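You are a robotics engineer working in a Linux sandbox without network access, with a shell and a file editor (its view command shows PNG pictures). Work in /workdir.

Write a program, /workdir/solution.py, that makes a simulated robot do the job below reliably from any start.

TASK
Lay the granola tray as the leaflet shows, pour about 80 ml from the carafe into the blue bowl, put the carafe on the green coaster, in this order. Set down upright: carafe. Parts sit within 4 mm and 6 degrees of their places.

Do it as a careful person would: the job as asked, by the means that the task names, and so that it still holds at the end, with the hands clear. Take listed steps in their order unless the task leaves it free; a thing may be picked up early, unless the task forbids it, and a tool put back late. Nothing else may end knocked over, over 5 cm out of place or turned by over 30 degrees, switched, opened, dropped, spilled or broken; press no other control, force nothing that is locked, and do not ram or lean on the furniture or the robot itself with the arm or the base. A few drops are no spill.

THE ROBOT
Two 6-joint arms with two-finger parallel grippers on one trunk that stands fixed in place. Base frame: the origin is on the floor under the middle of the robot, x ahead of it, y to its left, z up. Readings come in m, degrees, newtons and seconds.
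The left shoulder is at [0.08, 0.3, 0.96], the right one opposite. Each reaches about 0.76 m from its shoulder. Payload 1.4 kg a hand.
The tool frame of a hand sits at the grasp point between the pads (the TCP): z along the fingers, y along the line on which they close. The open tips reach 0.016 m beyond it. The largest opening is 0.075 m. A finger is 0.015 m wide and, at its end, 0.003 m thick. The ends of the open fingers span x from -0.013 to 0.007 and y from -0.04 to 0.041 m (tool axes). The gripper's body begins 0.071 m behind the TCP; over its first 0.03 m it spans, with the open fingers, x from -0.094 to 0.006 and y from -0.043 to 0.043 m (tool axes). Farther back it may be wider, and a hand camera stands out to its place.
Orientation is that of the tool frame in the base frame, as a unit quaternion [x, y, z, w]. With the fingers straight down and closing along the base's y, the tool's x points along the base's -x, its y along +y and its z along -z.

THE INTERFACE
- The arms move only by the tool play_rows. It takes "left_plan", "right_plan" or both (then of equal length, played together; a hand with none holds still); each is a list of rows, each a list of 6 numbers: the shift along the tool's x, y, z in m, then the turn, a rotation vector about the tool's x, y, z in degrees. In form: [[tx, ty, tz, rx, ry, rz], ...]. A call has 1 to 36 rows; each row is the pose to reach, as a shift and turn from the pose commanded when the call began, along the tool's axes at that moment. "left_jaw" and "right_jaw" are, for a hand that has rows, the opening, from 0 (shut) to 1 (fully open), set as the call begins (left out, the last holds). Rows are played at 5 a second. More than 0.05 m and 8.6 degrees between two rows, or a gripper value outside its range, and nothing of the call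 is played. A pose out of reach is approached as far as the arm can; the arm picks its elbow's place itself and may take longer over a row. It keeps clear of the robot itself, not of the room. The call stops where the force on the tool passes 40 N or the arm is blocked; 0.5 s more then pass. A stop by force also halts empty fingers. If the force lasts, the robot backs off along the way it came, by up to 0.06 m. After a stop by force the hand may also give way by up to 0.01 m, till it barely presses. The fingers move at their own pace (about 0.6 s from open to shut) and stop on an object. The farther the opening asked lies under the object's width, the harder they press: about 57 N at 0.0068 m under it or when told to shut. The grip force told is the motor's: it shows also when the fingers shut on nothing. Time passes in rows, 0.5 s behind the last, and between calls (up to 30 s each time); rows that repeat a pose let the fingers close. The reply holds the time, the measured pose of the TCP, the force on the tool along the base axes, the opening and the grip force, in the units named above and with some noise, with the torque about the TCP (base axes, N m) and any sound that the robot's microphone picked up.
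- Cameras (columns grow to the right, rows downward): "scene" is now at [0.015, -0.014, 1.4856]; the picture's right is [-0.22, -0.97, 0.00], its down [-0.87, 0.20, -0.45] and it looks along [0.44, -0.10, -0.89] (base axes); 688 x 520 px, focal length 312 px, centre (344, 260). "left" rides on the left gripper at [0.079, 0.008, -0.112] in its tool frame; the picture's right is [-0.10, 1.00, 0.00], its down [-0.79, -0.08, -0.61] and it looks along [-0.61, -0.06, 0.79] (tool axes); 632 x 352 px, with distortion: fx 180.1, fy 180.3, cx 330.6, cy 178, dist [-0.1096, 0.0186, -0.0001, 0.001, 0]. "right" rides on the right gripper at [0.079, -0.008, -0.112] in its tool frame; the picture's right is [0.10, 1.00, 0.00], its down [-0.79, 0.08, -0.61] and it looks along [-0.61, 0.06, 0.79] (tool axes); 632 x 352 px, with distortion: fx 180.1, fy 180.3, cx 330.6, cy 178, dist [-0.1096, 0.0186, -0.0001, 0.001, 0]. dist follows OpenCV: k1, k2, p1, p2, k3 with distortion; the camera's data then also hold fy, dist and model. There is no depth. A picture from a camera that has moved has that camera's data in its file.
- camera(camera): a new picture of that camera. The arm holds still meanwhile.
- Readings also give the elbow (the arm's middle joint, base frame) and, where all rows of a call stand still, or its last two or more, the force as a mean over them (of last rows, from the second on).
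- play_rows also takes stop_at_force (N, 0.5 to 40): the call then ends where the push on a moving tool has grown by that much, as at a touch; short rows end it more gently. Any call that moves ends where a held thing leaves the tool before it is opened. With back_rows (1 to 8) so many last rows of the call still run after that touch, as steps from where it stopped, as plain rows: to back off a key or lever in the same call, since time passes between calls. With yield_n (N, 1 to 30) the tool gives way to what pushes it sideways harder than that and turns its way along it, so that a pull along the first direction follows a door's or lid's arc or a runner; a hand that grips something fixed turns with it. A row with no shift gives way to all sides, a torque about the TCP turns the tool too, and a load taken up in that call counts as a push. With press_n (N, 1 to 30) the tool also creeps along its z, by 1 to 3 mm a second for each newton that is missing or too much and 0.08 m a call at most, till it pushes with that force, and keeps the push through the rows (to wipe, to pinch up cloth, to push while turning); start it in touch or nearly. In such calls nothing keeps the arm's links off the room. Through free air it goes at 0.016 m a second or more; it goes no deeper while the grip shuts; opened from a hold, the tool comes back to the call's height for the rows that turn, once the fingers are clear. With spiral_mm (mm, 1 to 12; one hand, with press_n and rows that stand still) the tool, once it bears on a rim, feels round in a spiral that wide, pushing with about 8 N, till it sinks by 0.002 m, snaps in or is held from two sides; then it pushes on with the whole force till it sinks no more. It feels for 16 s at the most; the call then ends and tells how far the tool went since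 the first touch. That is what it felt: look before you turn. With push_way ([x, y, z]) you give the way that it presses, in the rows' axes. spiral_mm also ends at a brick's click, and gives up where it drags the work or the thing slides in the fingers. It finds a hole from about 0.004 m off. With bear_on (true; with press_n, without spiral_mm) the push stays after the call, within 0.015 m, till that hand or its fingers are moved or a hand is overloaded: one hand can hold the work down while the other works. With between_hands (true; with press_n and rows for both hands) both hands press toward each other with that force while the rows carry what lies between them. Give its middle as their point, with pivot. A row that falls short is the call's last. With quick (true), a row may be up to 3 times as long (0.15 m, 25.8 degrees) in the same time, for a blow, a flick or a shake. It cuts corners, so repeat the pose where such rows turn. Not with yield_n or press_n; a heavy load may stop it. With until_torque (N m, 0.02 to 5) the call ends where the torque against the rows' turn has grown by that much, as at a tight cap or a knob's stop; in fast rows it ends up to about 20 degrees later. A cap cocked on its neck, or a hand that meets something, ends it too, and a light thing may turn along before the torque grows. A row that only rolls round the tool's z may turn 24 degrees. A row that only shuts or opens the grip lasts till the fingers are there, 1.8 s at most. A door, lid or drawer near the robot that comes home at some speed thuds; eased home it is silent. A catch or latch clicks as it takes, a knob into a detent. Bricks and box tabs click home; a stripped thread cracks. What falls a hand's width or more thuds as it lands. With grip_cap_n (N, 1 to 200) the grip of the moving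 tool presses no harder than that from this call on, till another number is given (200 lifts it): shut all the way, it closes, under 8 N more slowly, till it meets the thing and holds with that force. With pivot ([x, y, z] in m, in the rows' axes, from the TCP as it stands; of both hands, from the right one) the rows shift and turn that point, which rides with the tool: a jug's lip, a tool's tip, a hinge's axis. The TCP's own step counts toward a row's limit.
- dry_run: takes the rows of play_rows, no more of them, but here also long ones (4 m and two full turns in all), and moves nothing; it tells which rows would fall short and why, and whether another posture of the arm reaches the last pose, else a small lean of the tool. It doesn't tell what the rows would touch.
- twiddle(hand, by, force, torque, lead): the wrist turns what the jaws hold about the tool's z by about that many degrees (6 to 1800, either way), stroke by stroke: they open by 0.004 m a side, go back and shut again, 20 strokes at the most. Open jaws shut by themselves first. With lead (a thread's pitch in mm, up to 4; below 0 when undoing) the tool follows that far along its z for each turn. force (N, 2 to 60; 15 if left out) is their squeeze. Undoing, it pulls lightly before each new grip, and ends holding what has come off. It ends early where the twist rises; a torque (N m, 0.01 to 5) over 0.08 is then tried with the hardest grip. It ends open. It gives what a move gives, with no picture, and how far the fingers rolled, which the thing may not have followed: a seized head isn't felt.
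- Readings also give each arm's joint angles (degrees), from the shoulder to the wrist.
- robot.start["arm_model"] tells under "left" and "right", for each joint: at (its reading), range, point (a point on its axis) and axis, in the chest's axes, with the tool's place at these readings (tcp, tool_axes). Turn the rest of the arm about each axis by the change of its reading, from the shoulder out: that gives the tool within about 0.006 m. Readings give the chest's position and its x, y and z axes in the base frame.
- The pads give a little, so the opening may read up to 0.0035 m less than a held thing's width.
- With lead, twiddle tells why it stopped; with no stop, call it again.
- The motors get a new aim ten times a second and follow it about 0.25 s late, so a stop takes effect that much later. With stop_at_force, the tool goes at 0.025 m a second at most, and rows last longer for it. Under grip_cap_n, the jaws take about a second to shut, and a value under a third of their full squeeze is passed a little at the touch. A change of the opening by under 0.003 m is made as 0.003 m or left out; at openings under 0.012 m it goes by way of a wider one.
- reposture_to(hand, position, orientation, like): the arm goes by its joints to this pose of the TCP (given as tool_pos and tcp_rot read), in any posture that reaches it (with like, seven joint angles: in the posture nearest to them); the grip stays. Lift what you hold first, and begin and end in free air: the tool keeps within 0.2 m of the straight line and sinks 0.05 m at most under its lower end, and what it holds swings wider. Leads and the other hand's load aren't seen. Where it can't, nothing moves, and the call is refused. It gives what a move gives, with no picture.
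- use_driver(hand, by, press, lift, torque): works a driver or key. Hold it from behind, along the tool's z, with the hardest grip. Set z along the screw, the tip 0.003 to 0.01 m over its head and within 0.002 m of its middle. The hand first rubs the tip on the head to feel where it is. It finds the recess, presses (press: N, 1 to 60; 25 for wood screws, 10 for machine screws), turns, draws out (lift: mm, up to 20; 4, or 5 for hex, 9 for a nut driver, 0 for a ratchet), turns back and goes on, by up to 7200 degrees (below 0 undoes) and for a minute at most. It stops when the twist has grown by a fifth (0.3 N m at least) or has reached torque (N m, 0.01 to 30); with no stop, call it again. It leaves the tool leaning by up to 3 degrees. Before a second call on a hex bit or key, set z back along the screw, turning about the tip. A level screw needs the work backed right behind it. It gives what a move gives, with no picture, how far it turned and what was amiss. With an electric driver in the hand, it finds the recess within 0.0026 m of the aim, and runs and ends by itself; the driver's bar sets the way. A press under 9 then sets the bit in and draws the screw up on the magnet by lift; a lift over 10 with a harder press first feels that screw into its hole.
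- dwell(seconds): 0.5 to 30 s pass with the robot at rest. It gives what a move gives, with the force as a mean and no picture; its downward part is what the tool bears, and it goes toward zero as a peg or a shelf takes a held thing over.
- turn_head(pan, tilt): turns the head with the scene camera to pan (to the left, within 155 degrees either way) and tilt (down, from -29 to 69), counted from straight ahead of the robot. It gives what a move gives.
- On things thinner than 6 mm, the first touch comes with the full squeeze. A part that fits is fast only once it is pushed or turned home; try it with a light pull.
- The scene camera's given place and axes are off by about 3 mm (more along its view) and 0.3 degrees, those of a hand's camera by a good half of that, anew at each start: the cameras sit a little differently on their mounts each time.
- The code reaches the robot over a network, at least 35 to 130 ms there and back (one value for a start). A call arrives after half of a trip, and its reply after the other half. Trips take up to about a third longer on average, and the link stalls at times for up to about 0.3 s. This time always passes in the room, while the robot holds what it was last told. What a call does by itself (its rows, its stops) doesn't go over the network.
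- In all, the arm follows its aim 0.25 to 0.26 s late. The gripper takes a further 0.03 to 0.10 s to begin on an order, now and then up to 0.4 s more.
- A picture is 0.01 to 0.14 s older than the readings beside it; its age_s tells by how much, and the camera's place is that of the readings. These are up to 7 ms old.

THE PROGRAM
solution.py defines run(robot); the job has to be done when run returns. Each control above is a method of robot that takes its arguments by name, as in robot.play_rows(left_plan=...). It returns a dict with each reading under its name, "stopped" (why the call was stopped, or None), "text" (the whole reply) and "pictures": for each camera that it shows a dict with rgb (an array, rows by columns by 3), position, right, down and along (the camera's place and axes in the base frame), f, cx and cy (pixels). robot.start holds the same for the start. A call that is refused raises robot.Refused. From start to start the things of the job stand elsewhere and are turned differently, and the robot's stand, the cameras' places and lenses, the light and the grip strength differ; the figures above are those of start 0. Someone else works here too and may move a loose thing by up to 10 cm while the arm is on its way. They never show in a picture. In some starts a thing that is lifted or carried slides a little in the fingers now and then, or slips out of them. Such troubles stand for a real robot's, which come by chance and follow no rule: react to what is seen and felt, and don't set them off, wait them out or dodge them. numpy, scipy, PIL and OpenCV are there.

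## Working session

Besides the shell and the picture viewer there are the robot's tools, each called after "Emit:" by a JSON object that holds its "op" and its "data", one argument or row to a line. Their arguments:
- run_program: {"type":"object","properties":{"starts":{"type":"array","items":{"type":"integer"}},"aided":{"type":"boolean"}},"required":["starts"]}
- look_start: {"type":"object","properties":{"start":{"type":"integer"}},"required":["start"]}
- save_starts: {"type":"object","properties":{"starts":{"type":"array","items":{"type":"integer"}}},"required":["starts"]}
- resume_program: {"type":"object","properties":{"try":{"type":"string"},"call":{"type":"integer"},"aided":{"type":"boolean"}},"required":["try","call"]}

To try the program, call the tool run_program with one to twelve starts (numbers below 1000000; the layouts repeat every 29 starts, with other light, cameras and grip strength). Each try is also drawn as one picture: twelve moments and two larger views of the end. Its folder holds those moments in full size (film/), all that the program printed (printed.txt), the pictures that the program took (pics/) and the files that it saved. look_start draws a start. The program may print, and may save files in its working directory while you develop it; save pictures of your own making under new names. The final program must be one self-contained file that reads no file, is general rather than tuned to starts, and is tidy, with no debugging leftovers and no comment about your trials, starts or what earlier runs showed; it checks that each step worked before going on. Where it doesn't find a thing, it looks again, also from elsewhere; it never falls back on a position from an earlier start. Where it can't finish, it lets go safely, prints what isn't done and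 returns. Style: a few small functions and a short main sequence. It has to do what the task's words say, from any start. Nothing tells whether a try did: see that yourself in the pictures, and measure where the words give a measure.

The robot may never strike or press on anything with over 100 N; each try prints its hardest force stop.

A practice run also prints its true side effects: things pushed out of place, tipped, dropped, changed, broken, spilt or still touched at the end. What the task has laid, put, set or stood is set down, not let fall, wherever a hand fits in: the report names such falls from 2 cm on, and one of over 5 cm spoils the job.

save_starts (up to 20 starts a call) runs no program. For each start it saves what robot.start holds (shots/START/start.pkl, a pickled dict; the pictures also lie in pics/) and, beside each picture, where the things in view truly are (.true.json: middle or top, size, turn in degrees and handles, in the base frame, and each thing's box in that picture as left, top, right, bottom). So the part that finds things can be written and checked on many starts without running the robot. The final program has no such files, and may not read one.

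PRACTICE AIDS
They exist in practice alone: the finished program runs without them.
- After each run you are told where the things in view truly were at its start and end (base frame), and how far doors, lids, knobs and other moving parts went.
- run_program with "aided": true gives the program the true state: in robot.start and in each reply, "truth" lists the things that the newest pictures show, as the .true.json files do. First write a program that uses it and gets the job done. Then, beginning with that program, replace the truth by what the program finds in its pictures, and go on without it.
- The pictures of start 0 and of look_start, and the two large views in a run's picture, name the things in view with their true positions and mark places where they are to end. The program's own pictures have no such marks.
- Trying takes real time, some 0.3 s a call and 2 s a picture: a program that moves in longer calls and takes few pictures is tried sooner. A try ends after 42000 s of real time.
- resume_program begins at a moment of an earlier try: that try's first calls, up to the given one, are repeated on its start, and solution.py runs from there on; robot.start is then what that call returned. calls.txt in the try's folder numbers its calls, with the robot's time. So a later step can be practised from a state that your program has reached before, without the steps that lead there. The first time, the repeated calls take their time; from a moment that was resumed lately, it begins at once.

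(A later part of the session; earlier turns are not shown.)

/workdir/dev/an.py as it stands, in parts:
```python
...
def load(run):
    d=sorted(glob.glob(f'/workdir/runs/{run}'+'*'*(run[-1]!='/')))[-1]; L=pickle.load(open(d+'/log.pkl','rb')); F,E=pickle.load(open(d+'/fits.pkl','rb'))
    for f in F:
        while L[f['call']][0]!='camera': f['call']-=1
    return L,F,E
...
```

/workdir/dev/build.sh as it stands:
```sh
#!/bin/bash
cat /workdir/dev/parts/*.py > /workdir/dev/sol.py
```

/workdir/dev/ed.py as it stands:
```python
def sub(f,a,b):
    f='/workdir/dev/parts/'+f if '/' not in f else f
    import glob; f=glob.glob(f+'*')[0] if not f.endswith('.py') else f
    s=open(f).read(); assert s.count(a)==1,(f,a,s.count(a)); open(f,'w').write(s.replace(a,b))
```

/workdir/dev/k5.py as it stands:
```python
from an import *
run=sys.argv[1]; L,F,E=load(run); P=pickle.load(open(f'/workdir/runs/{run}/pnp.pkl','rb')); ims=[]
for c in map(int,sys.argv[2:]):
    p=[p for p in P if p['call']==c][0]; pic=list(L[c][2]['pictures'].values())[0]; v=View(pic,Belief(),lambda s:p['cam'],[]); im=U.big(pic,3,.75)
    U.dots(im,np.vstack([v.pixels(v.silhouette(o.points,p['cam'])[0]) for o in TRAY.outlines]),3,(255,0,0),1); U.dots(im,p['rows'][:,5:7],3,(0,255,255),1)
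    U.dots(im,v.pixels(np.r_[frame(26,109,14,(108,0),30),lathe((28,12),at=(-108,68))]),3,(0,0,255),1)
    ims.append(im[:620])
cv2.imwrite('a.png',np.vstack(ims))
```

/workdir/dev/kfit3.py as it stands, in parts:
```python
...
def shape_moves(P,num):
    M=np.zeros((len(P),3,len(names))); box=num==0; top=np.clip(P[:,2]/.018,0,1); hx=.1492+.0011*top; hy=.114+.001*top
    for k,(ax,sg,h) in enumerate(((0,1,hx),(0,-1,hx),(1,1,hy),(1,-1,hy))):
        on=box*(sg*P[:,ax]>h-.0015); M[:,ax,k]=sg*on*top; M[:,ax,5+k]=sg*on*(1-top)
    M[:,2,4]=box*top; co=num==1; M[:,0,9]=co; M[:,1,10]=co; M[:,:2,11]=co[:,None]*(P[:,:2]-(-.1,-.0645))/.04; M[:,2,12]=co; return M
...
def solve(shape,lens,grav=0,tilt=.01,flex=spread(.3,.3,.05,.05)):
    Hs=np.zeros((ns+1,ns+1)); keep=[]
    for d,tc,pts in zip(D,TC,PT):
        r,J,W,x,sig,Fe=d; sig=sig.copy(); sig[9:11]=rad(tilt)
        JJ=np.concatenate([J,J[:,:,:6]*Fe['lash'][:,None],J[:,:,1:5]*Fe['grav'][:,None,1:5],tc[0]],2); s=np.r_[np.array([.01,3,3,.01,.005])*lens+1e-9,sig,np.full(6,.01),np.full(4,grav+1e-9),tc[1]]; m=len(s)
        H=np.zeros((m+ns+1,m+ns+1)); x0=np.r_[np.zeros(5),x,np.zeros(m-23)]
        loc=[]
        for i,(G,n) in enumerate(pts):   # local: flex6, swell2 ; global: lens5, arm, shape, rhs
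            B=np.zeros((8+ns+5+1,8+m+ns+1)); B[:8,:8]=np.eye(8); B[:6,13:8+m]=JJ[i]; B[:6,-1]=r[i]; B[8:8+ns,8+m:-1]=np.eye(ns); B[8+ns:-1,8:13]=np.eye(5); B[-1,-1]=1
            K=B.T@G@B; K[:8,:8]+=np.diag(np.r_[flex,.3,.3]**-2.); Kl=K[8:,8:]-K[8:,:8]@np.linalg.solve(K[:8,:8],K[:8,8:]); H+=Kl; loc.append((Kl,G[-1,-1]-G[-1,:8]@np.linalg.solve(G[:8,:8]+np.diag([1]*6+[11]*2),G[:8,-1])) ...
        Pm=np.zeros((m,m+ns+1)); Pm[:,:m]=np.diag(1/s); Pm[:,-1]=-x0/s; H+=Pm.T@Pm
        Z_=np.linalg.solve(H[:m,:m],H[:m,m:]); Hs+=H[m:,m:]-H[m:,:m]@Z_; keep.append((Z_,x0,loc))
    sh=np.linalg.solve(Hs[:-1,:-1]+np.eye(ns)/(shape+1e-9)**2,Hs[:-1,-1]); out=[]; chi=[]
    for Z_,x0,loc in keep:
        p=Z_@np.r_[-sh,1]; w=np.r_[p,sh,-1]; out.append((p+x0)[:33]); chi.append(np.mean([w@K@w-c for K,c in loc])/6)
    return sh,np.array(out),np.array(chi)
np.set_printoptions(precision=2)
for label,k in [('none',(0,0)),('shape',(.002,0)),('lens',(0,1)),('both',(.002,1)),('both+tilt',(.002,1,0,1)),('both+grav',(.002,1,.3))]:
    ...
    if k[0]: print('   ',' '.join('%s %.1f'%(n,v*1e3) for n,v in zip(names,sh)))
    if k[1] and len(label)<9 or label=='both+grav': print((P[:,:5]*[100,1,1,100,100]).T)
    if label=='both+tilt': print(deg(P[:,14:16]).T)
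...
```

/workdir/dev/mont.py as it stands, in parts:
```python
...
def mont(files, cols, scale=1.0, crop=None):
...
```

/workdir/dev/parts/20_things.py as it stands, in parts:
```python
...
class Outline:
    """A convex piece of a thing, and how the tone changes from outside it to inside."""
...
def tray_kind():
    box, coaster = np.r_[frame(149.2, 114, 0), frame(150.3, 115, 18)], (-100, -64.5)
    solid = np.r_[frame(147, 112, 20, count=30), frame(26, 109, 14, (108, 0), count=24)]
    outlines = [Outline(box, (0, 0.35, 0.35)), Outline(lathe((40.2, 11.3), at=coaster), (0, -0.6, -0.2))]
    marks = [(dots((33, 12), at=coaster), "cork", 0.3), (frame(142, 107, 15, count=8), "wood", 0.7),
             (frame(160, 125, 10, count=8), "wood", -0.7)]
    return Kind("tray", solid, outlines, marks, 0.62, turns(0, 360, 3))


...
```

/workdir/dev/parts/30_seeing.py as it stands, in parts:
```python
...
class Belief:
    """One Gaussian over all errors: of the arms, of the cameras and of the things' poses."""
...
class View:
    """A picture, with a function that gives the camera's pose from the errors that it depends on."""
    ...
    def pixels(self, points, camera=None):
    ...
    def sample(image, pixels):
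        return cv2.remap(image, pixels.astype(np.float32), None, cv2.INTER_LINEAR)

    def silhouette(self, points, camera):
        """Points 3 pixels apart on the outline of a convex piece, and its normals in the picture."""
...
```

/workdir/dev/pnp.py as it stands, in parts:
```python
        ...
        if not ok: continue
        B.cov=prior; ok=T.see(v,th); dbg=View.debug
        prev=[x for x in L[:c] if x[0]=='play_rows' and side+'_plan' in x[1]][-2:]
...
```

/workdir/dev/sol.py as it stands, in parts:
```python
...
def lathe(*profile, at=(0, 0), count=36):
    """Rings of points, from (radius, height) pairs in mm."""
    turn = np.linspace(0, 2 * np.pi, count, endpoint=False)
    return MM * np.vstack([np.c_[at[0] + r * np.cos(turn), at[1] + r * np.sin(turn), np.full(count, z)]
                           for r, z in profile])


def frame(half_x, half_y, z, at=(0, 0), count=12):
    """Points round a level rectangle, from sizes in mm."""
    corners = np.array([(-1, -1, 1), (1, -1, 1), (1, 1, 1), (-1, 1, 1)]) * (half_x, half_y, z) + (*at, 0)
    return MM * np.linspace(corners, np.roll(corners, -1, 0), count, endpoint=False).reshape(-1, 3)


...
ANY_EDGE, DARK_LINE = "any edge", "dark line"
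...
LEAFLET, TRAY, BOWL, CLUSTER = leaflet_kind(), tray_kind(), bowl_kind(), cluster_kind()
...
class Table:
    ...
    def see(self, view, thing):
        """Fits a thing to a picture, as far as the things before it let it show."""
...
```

View /workdir/dev/a.png

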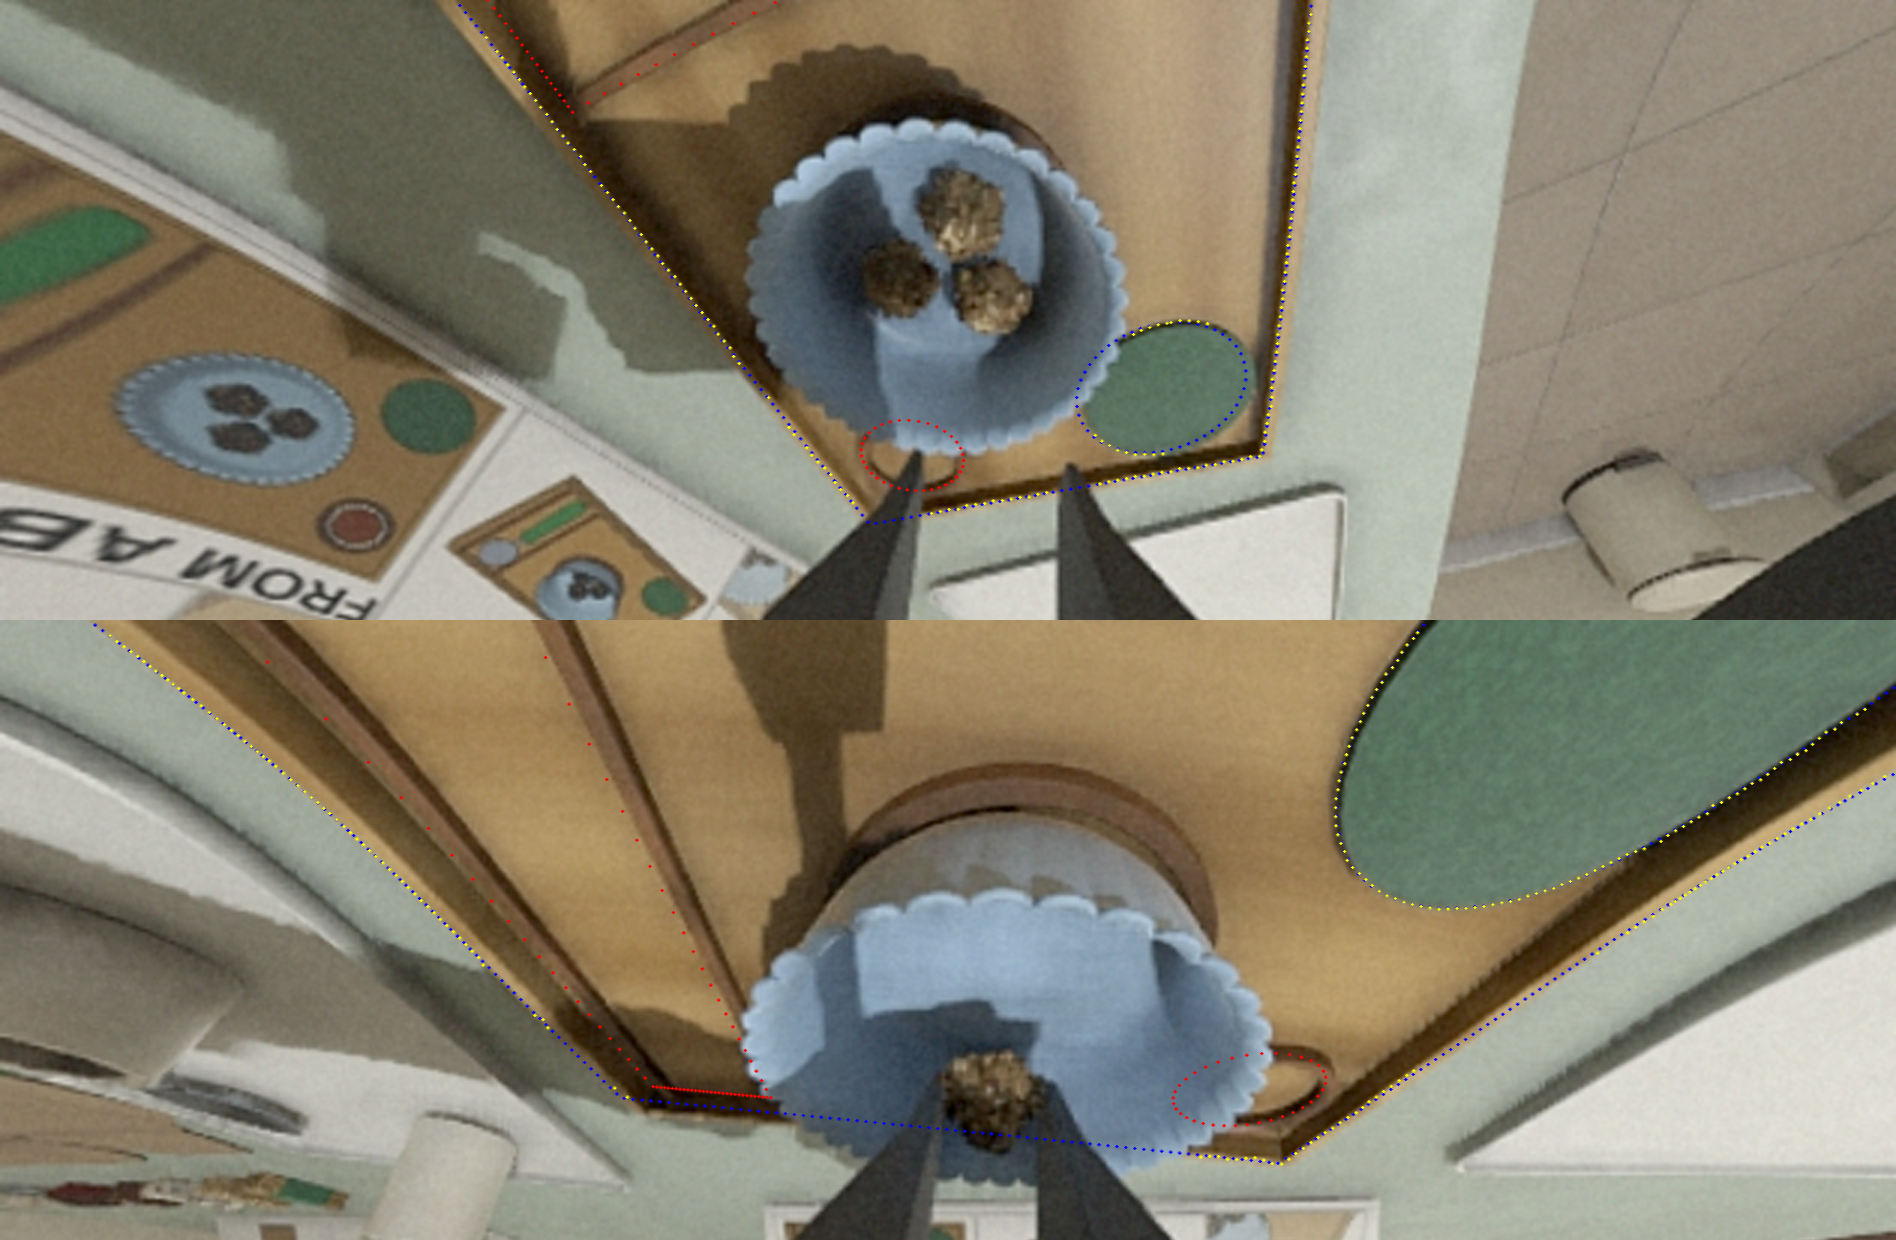

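```bash
cd /workdir/dev; cat > k6.py <<'E'
from an import *
ims=[]
for run,cs in (('023_start0',(403,135,324,108)),('023_start1',(59,220,472)),('023_start2',(95,300)),('023_start5',(128,218,202))):
    L,F,E=load(run); P=pickle.load(open(f'/workdir/runs/{run}/pnp.pkl','rb'))
    for c in cs:
        p=[p for p in P if p['call']==c][0]; pic=list(L[c][2]['pictures'].values())[0]; v=View(pic,Belief(),lambda s:p['cam'],[])
        pts,n=v.silhouette(TRAY.outlines[0].points,p['cam']); uv=v.pixels(pts); ok=v.sample(v.free,uv[None])[0]>.99; uv,n=uv[ok],n[ok]
        line=uv[:,None]+np.arange(-14,14,.5)[:,None]*n[:,None]; t=v.sample(v.tone,line); base=np.median(t[:,-6:].reshape(-1,3),0); t=t-base
        col=lambda a:cv2.applyColorMap(np.clip((a+.1)/.6*255,0,255).astype(np.uint8),cv2.COLORMAP_JET)
        ims.append(cv2.resize(np.hstack([v.sample(v.rgb,line).astype(np.uint8)[...,::-1],col(t[...,1]),col(t[...,2])]),(280,480),interpolation=cv2.INTER_NEAREST))
cv2.imwrite('a.png',U.mont(ims,6,1))
E
python k6.py
```

```text
(no output)
```

View /workdir/dev/a.png

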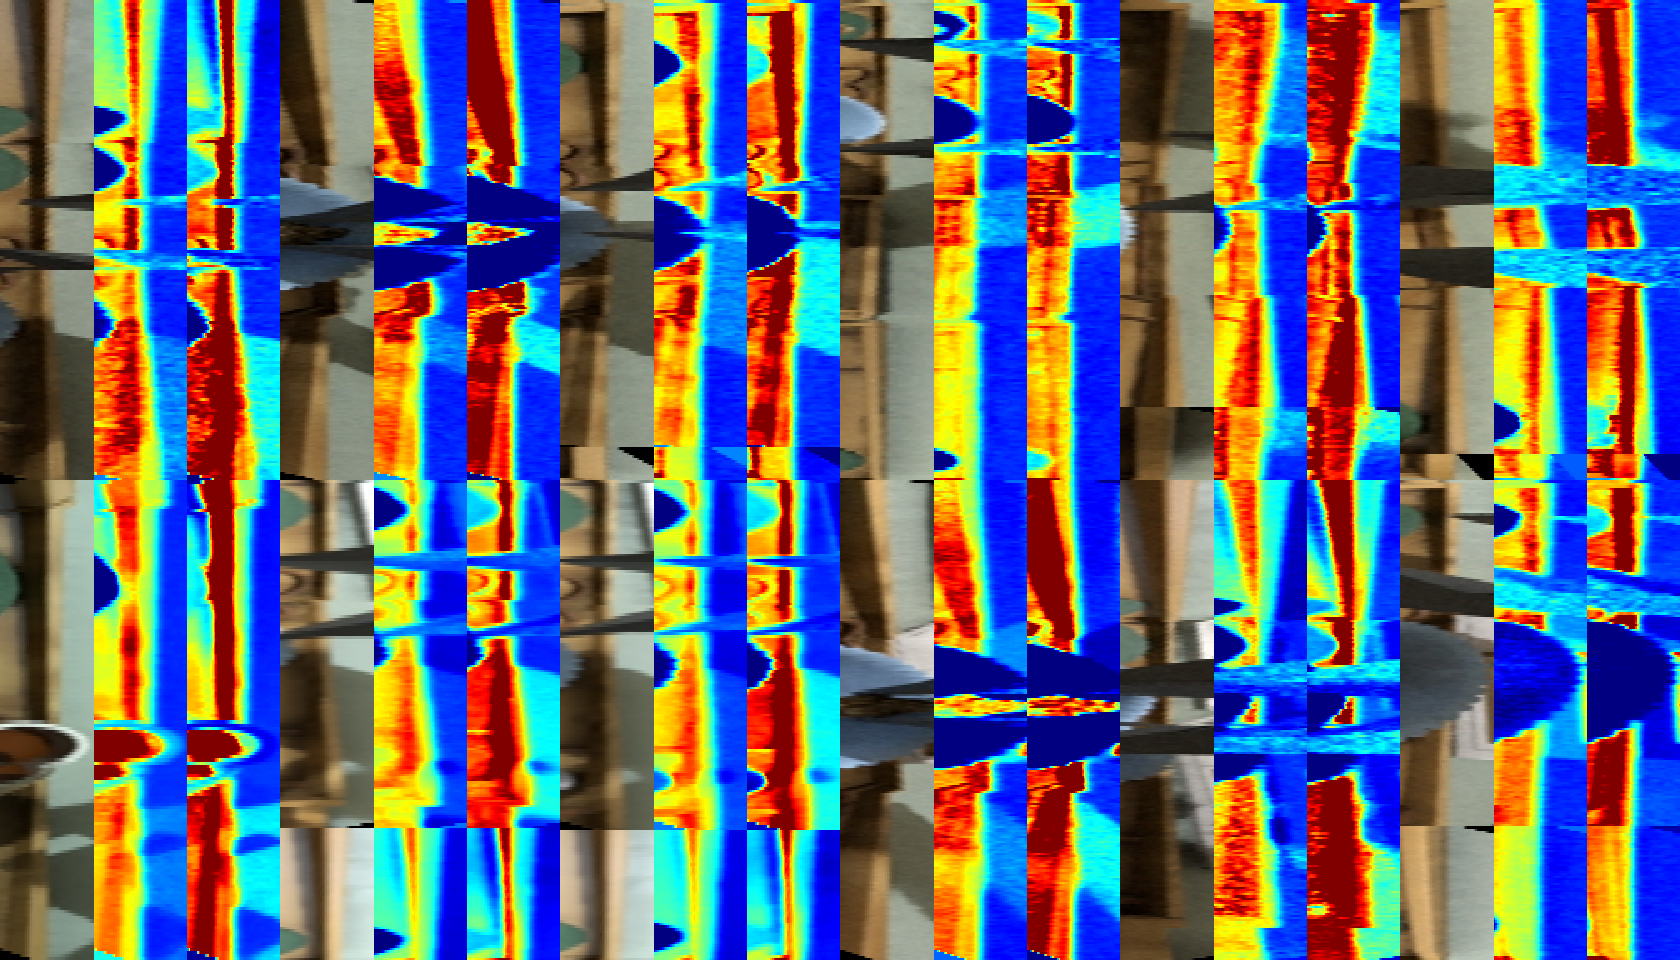

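```bash
cd /workdir/dev; cat > e3.py <<'E'
from ed import sub
sub('20','ANY_EDGE, DARK_LINE = "any edge", "dark line"','ANY_EDGE, DARK_LINE, WOOD_BEGINS = "any edge", "dark line", "wood begins"')
sub('20','Outline(box, (0, 0.35, 0.35))','Outline(box, WOOD_BEGINS)')
sub('30','''        else:
            match = (inside - outside) @ step''','''        elif step == WOOD_BEGINS:
            beyond = pixels[:, None] + np.arange(0, reach + 12, 2)[:, None] * normals[:, None]
            ground = uniform_filter1d(self.sample(self.tone, beyond)[..., 1], 3).min(1, keepdims=True)
            match = (np.minimum(inside[..., 1], ground + 0.22) - outside[..., 1]) / 0.17
        else:
            match = (inside - outside) @ step''')
E
python e3.py; bash build.sh; python pnp.py 023 >/dev/null; python kfit3.py 023; python k5.py 023_start0 403 135
```

```text
none [1.77 3.45 4.51 2.2  1.82 7.43 3.71 4.86]
shape [0.6  1.24 3.09 1.89 0.49 4.52 1.71 2.37]
    top+x 3.0 top-x -1.1 top+y 2.0 top-y -0.2 topz 1.5 bot+x 3.0 bot-x -1.0 bot+y 2.9 bot-y -0.2 cx 1.2 cy 0.2 cr 0.4 cz 0.3
lens [1.69 3.14 4.13 1.84 1.41 7.08 3.3  4.71]
[[ 0.17 -0.04  0.17 -0.49  0.29 -0.11  0.24 -0.18]
 [-0.17 -0.34 -0.45  1.12 -0.75 -0.79 -1.01 -0.45]
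 [ 0.95 -0.88  1.15 -1.33  1.39 -0.33  0.32 -0.94]
 [ 0.12 -0.29 -0.44 -0.18 -0.02  0.06 -0.1   0.01]
 [-0.25  0.13 -0.08 -0.2  -0.09 -0.1   0.01 -0.04]]
both [0.39 1.01 2.75 1.51 0.29 3.98 1.03 2.05]
    top+x 3.4 top-x -1.2 top+y 2.0 top-y -0.2 topz 1.6 bot+x 3.3 bot-x -1.1 bot+y 2.8 bot-y -0.3 cx 1.3 cy 0.3 cr 0.5 cz 0.2
[[-0.43 -0.09  0.05 -0.37 -0.62 -0.18 -0.25 -0.14]
 [-0.5  -0.48 -0.68  1.12 -0.68 -0.99 -1.19 -0.71]
 [-1.23 -1.2   0.14 -0.99 -0.43 -0.59 -1.21 -1.44]
 [ 0.15 -0.16 -0.35 -0.28  0.02  0.   -0.03  0.  ]
 [ 0.45  0.05 -0.05 -0.29  0.03  0.02  0.51  0.34]]
both+tilt [ 0.31  0.66  2.01  1.37  0.04  3.11 -0.47  1.7 ]
    top+x 2.8 top-x -1.2 top+y 1.5 top-y 0.1 topz 1.5 bot+x 2.5 bot-x -1.1 bot+y 2.1 bot-y 0.1 cx 1.2 cy -0.1 cr 0.4 cz 0.2
[[ 0.44 -0.34  0.69  0.21 -0.23 -0.67  0.42 -0.39]
 [-0.09 -0.48 -0.75 -0.4  -0.89 -0.21 -0.96  0.11]]
both+grav [0.3  0.66 2.35 1.19 0.18 3.8  0.7  1.83]
    top+x 3.6 top-x -2.4 top+y 2.2 top-y -1.0 topz 1.5 bot+x 3.6 bot-x -2.2 bot+y 2.7 bot-y -1.0 cx 2.3 cy 0.9 cr 0.4 cz 0.1
[[-0.33 -0.07  0.18 -0.29 -0.39 -0.11 -0.26 -0.18]
 [-0.4  -0.52 -0.74  0.69 -0.64 -0.89 -1.14 -0.69]
 [-1.18 -1.59 -0.42 -1.44  0.18 -0.59 -1.14 -1.68]
 [ 0.14 -0.15 -0.29 -0.4  -0.03  0.01 -0.12  0.01]
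 [ 0.57  0.33  0.23 -0.14 -0.07  0.07  0.42  0.4 ]]
lash [-0.18 -0.09 -0.05 -0.05 -0.09 -0.08] [0.02 0.03 0.04 0.05 0.03 0.04] grav [-1.07 -1.44 -2.3  -2.23] [ 1.09  2.16  4.61 11.88]
```

View /workdir/dev/a.png

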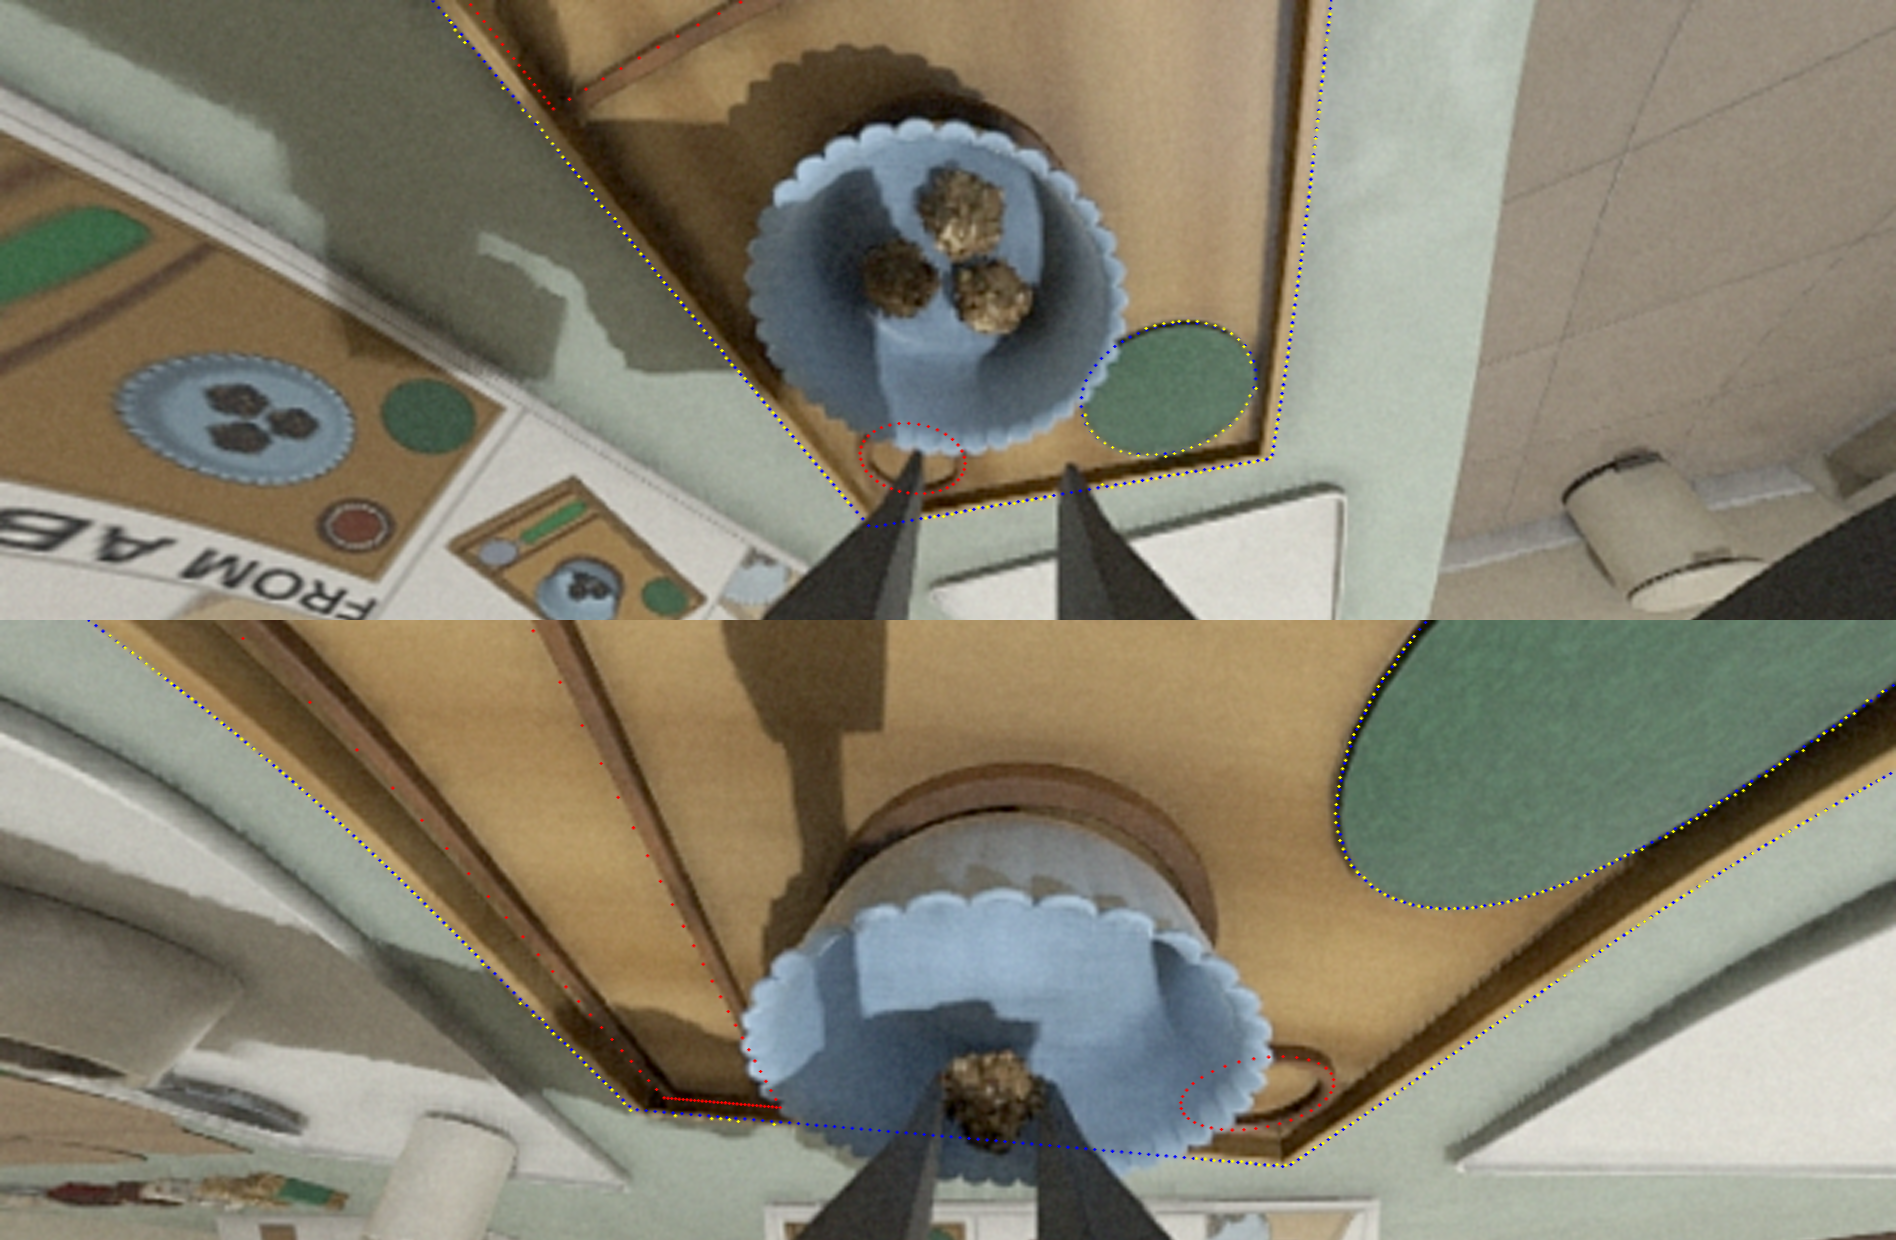

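```bash
cd /workdir/dev; cat > e4.py <<'E'
from ed import sub
sub('20','np.r_[frame(149.2, 114, 0), frame(150.3, 115, 18)], (-100, -64.5)','np.r_[frame(150, 115, 0), frame(150, 115, 20)], (-100, -65)')
sub('20','lathe((40.2, 11.3), at=coaster)','lathe((40.2, 11.8), at=coaster)')
sub('/workdir/dev/kfit3.py','P[:,2]/.018,0,1); hx=.1492+.0011*top; hy=.114+.001*top','P[:,2]/.02,0,1); hx=.15; hy=.115')
sub('/workdir/dev/kfit3.py','-.0645','-.065')
sub('/workdir/dev/kfit3.py','chi.append(np.mean([w@K@w-c for K,c in loc])/6)','each=np.array([w@K@w-c for K,c in loc])/6; chi.append(each.mean()); EACH.append(each)')
sub('/workdir/dev/kfit3.py',"np.set_printoptions(precision=2)","np.set_printoptions(precision=2); EACH=[]")
sub('/workdir/dev/kfit3.py',"    if k[1] and len(label)<9 or label=='both+grav': print","    if label=='both': print")
sub('/workdir/dev/pnp.py',"        B.cov=prior; ok","        B.cov=prior.copy(); T.see(v,th); B.cov=prior; ok")
open('/workdir/dev/kfit3.py','a').write('''
for (n,ps),e in zip(S,EACH[-len(S):]): print(n,' '.join('%d:%.0f'%(p['call'],c) for p,c in zip(ps,e) if c>4))
''')
E
python e4.py; bash build.sh; python pnp.py 023 >/dev/null; python kfit3.py 023
```

```text
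none [1.59 2.99 5.79 2.45 1.48 7.74 4.35 5.57]
shape [-0.5   2.46  5.43  2.38  0.2   6.25  1.99  4.58]
    top+x 3.8 top-x -1.6 top+y 1.6 top-y -0.0 topz 0.0 bot+x 3.0 bot-x -2.1 bot+y 1.8 bot-y -0.7 cx 1.8 cy 0.3 cr 0.4 cz -0.1
lens [0.23 2.74 5.15 2.03 1.08 7.42 3.76 5.1 ]
both [-0.63  2.26  4.6   2.    0.06  5.73  1.41  3.92]
    top+x 4.1 top-x -1.6 top+y 1.8 top-y -0.1 topz 0.1 bot+x 3.3 bot-x -2.1 bot+y 2.1 bot-y -0.8 cx 1.8 cy 0.5 cr 0.5 cz -0.2
[[-0.45 -0.02 -0.09 -0.39 -0.56 -0.21 -0.28 -0.25]
 [-0.45 -0.55 -0.79  1.01 -0.6  -0.89 -1.08 -0.85]
 [-1.61 -0.59 -1.26 -0.95 -0.59 -0.69 -1.46 -2.06]
 [ 0.09 -0.24 -0.38 -0.34 -0.05  0.05  0.03  0.01]
 [ 0.3   0.12  0.39 -0.31 -0.01  0.05  0.51  0.76]]
both+tilt [-0.74  1.89  2.34  1.82 -0.35  4.78 -0.06  3.46]
    top+x 3.2 top-x -1.5 top+y 1.5 top-y -0.2 topz -0.1 bot+x 2.3 bot-x -2.1 bot+y 1.5 bot-y -0.8 cx 1.7 cy 0.4 cr 0.3 cz -0.3
[[ 0.42 -0.27 -0.04  0.23 -0.05 -0.7   0.37 -0.45]
 [-0.16 -0.63 -1.13 -0.44 -0.93 -0.29 -1.    0.29]]
both+grav [-0.74  1.88  4.14  1.58 -0.1   5.53  0.85  3.59]
    top+x 4.2 top-x -2.7 top+y 1.9 top-y -1.0 topz -0.1 bot+x 3.4 bot-x -3.2 bot+y 2.0 bot-y -1.7 cx 2.8 cy 1.3 cr 0.3 cz -0.3
lash [-0.18 -0.09 -0.05 -0.05 -0.1  -0.08] [0.01 0.03 0.04 0.06 0.04 0.05] grav [-1.1  -2.11 -0.91 -1.43] [ 1.26  3.42  5.97 11.35]
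023_start0l 
023_start0r 108:15 118:8 293:5 308:4 373:11 376:5 415:8
023_start1l 10:4 15:17 18:11 62:4 120:5 162:38 325:6
023_start1r 633:4
023_start2l 
023_start2r 80:23 88:12 164:24 171:19 213:7 246:7 254:23
023_start5l 10:5 19:5
023_start5r 104:5 108:4 138:14 229:7 305:33 369:6
```

```bash
cd /workdir/dev; python k5.py 023_start2 80 254; cp a.png b.png; python k5.py 023_start5 305;  cp a.png c.png; python k5.py 023_start1 162; python - <<'E'
import cv2,numpy as np
b,c,a=[cv2.imread(f'/workdir/dev/{n}.png') for n in 'bca']
cv2.imwrite('/workdir/dev/a.png',cv2.resize(np.vstack([b,c,a]),None,fx=.7,fy=.7,interpolation=cv2.INTER_AREA))
E
```

```text
(no output)
```

View /workdir/dev/a.png

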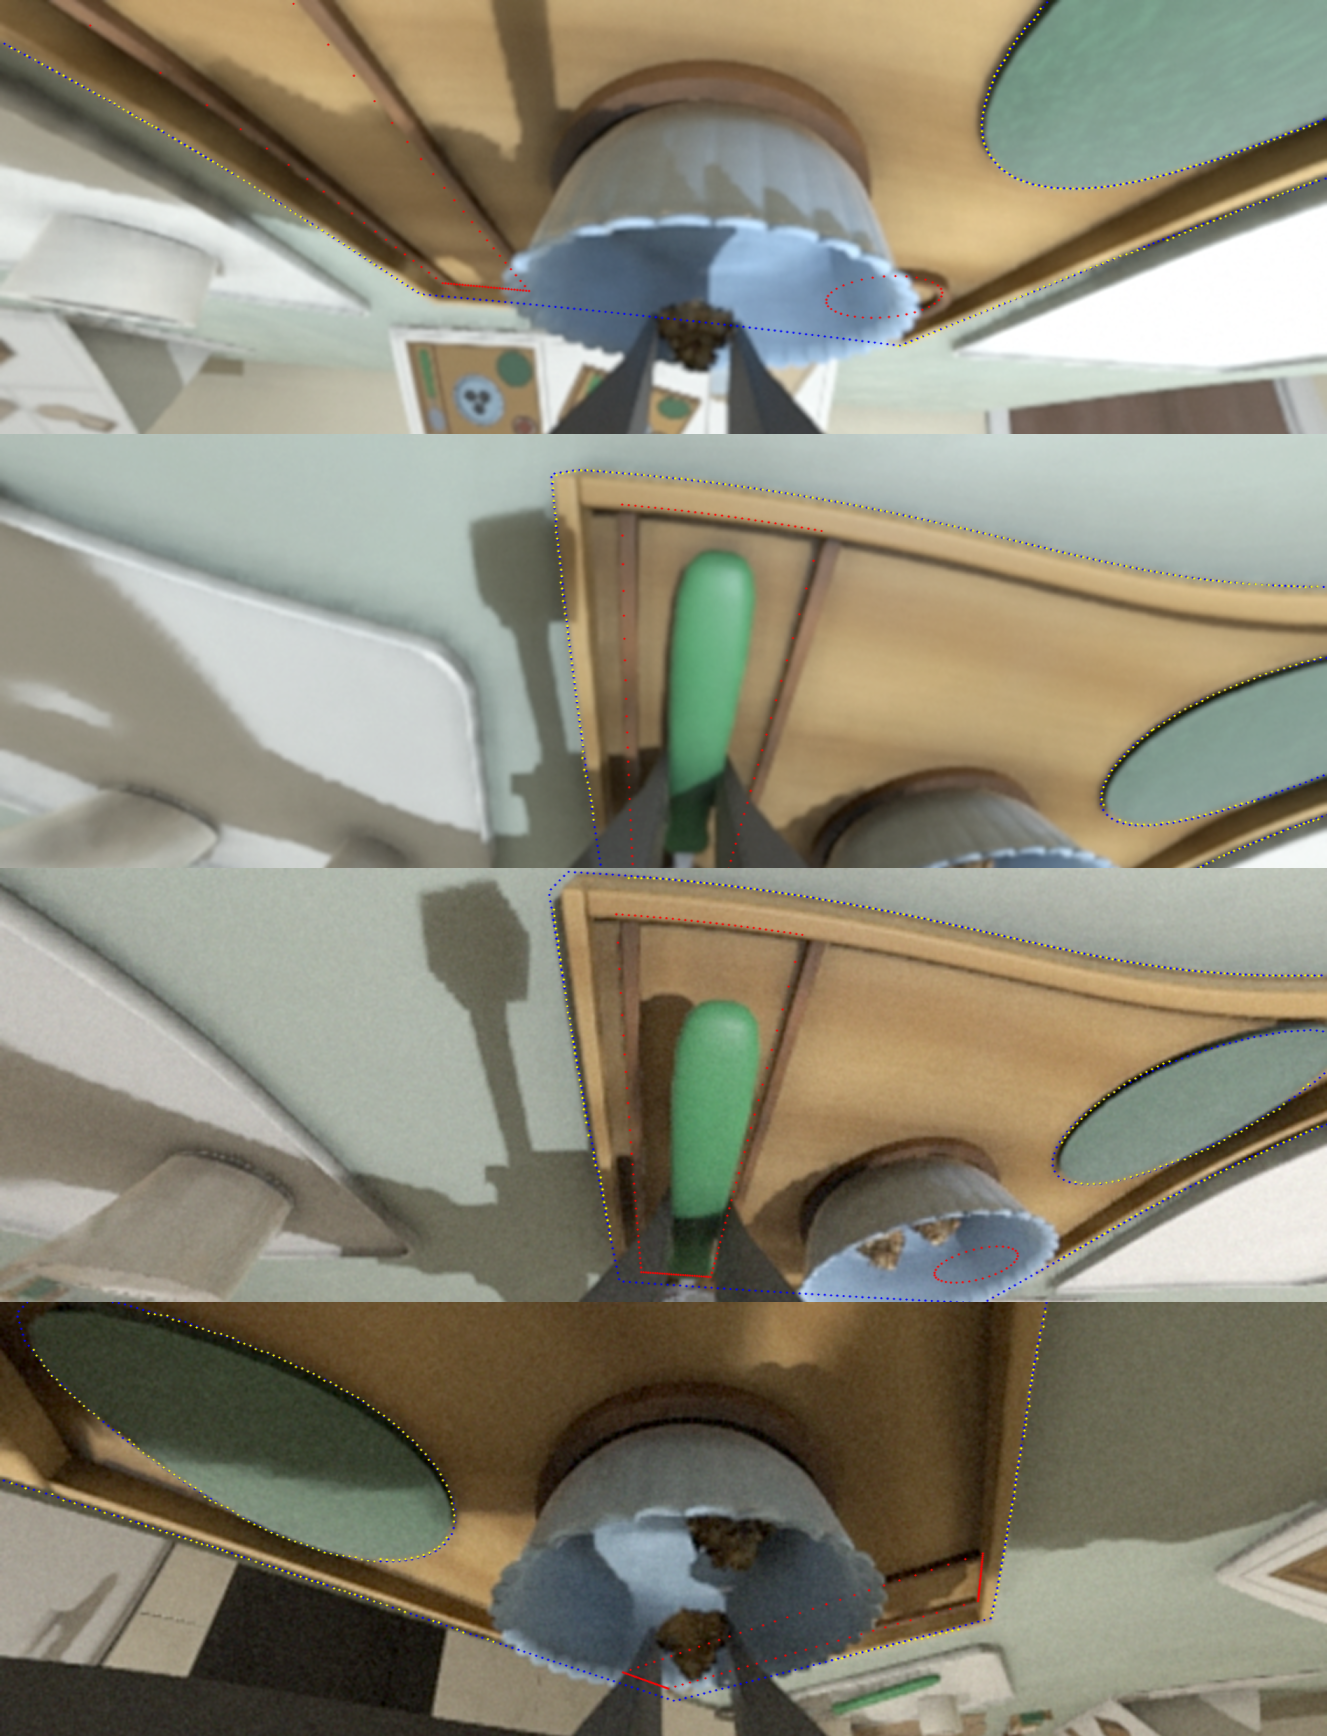

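```bash
cd /workdir/dev; cat > e5.py <<'E'
from ed import sub
sub('20','lathe((40.2, 11.8), at=coaster)','lathe((40, 8.5), (40, 12), at=coaster)')
sub('20','''SHADE = np.float32((-0.7, 0.06, 0.12))
''','''SHADE, REDNESS = np.float32((-0.7, 0.06, 0.12)), np.float32((0.08, 1, 0))     # shade does not change the redness
''')
sub('30','self.sample(self.tone, beyond)[..., 1], 3)','self.sample(self.tone, beyond) @ REDNESS, 3)')
sub('30','(np.minimum(inside[..., 1], ground + 0.22) - outside[..., 1]) / 0.17','(np.minimum(inside @ REDNESS, ground + 0.22) - outside @ REDNESS) / 0.17')
E
python e5.py; bash build.sh; python pnp.py 023 >/dev/null; python kfit3.py 023
```

```text
none [1.42 3.19 4.97 2.3  1.17 4.04 3.33 4.19]
shape [-0.03  1.92  4.13  1.79  0.12  3.86  2.15  3.39]
    top+x 1.8 top-x 0.8 top+y 1.4 top-y 0.3 topz -0.5 bot+x 0.7 bot-x 0.3 bot+y 1.5 bot-y -0.3 cx -0.5 cy 0.1 cr 0.3 cz 0.2
lens [0.09 2.83 4.22 1.76 0.62 3.5  2.72 3.63]
both [-0.26  1.66  3.45  1.56 -0.1   3.02  1.46  2.72]
    top+x 1.9 top-x 1.2 top+y 1.4 top-y 0.5 topz -0.6 bot+x 0.7 bot-x 0.7 bot+y 1.4 bot-y -0.0 cx -0.9 cy -0.1 cr 0.3 cz 0.0
[[-0.41  0.08 -0.25 -0.71 -0.27 -0.38 -0.52 -0.29]
 [-0.61 -0.73 -0.52  1.04 -0.92 -1.03 -1.27 -0.81]
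 [-2.14 -1.09 -1.9  -1.55 -0.62 -2.38 -1.66 -2.52]
 [ 0.05 -0.06 -0.28 -0.06 -0.21  0.17 -0.1   0.17]
 [ 0.1   0.29  0.35 -0.29 -0.26  0.38  0.16  0.5 ]]
both+tilt [-0.37  1.23  1.31  1.4  -0.37  2.05  0.25  2.42]
    top+x 0.7 top-x 1.2 top+y 1.0 top-y 0.4 topz -0.7 bot+x -0.5 bot-x 0.8 bot+y 0.6 bot-y -0.1 cx -1.1 cy -0.2 cr 0.2 cz -0.1
[[ 0.48 -0.02 -0.08  0.14 -0.09 -0.61  0.11 -0.34]
 [-0.01 -0.97 -1.13 -0.49 -0.88 -0.46 -1.13  0.29]]
both+grav [-0.39  1.46  3.07  1.36 -0.22  2.58  1.29  2.48]
    top+x 1.2 top-x 0.7 top+y 0.8 top-y 0.3 topz -0.6 bot+x -0.0 bot-x 0.3 bot+y 0.6 bot-y -0.3 cx -0.6 cy 0.0 cr 0.2 cz -0.1
lash [-0.18 -0.09 -0.05 -0.05 -0.12 -0.08] [0.01 0.04 0.03 0.05 0.03 0.03] grav [-1.44 -1.52 -1.32 -0.05] [0.94 3.48 4.28 9.98]
023_start0l 
023_start0r 108:11 308:4 373:4 376:7 415:9
023_start1l 15:17 18:10 62:5 162:25
023_start1r 
023_start2l 
023_start2r 80:12 88:4 164:10 171:7 254:6
023_start5l 10:5 19:6
023_start5r 104:9 108:8 138:7 229:5 305:9 367:4 481:4
```

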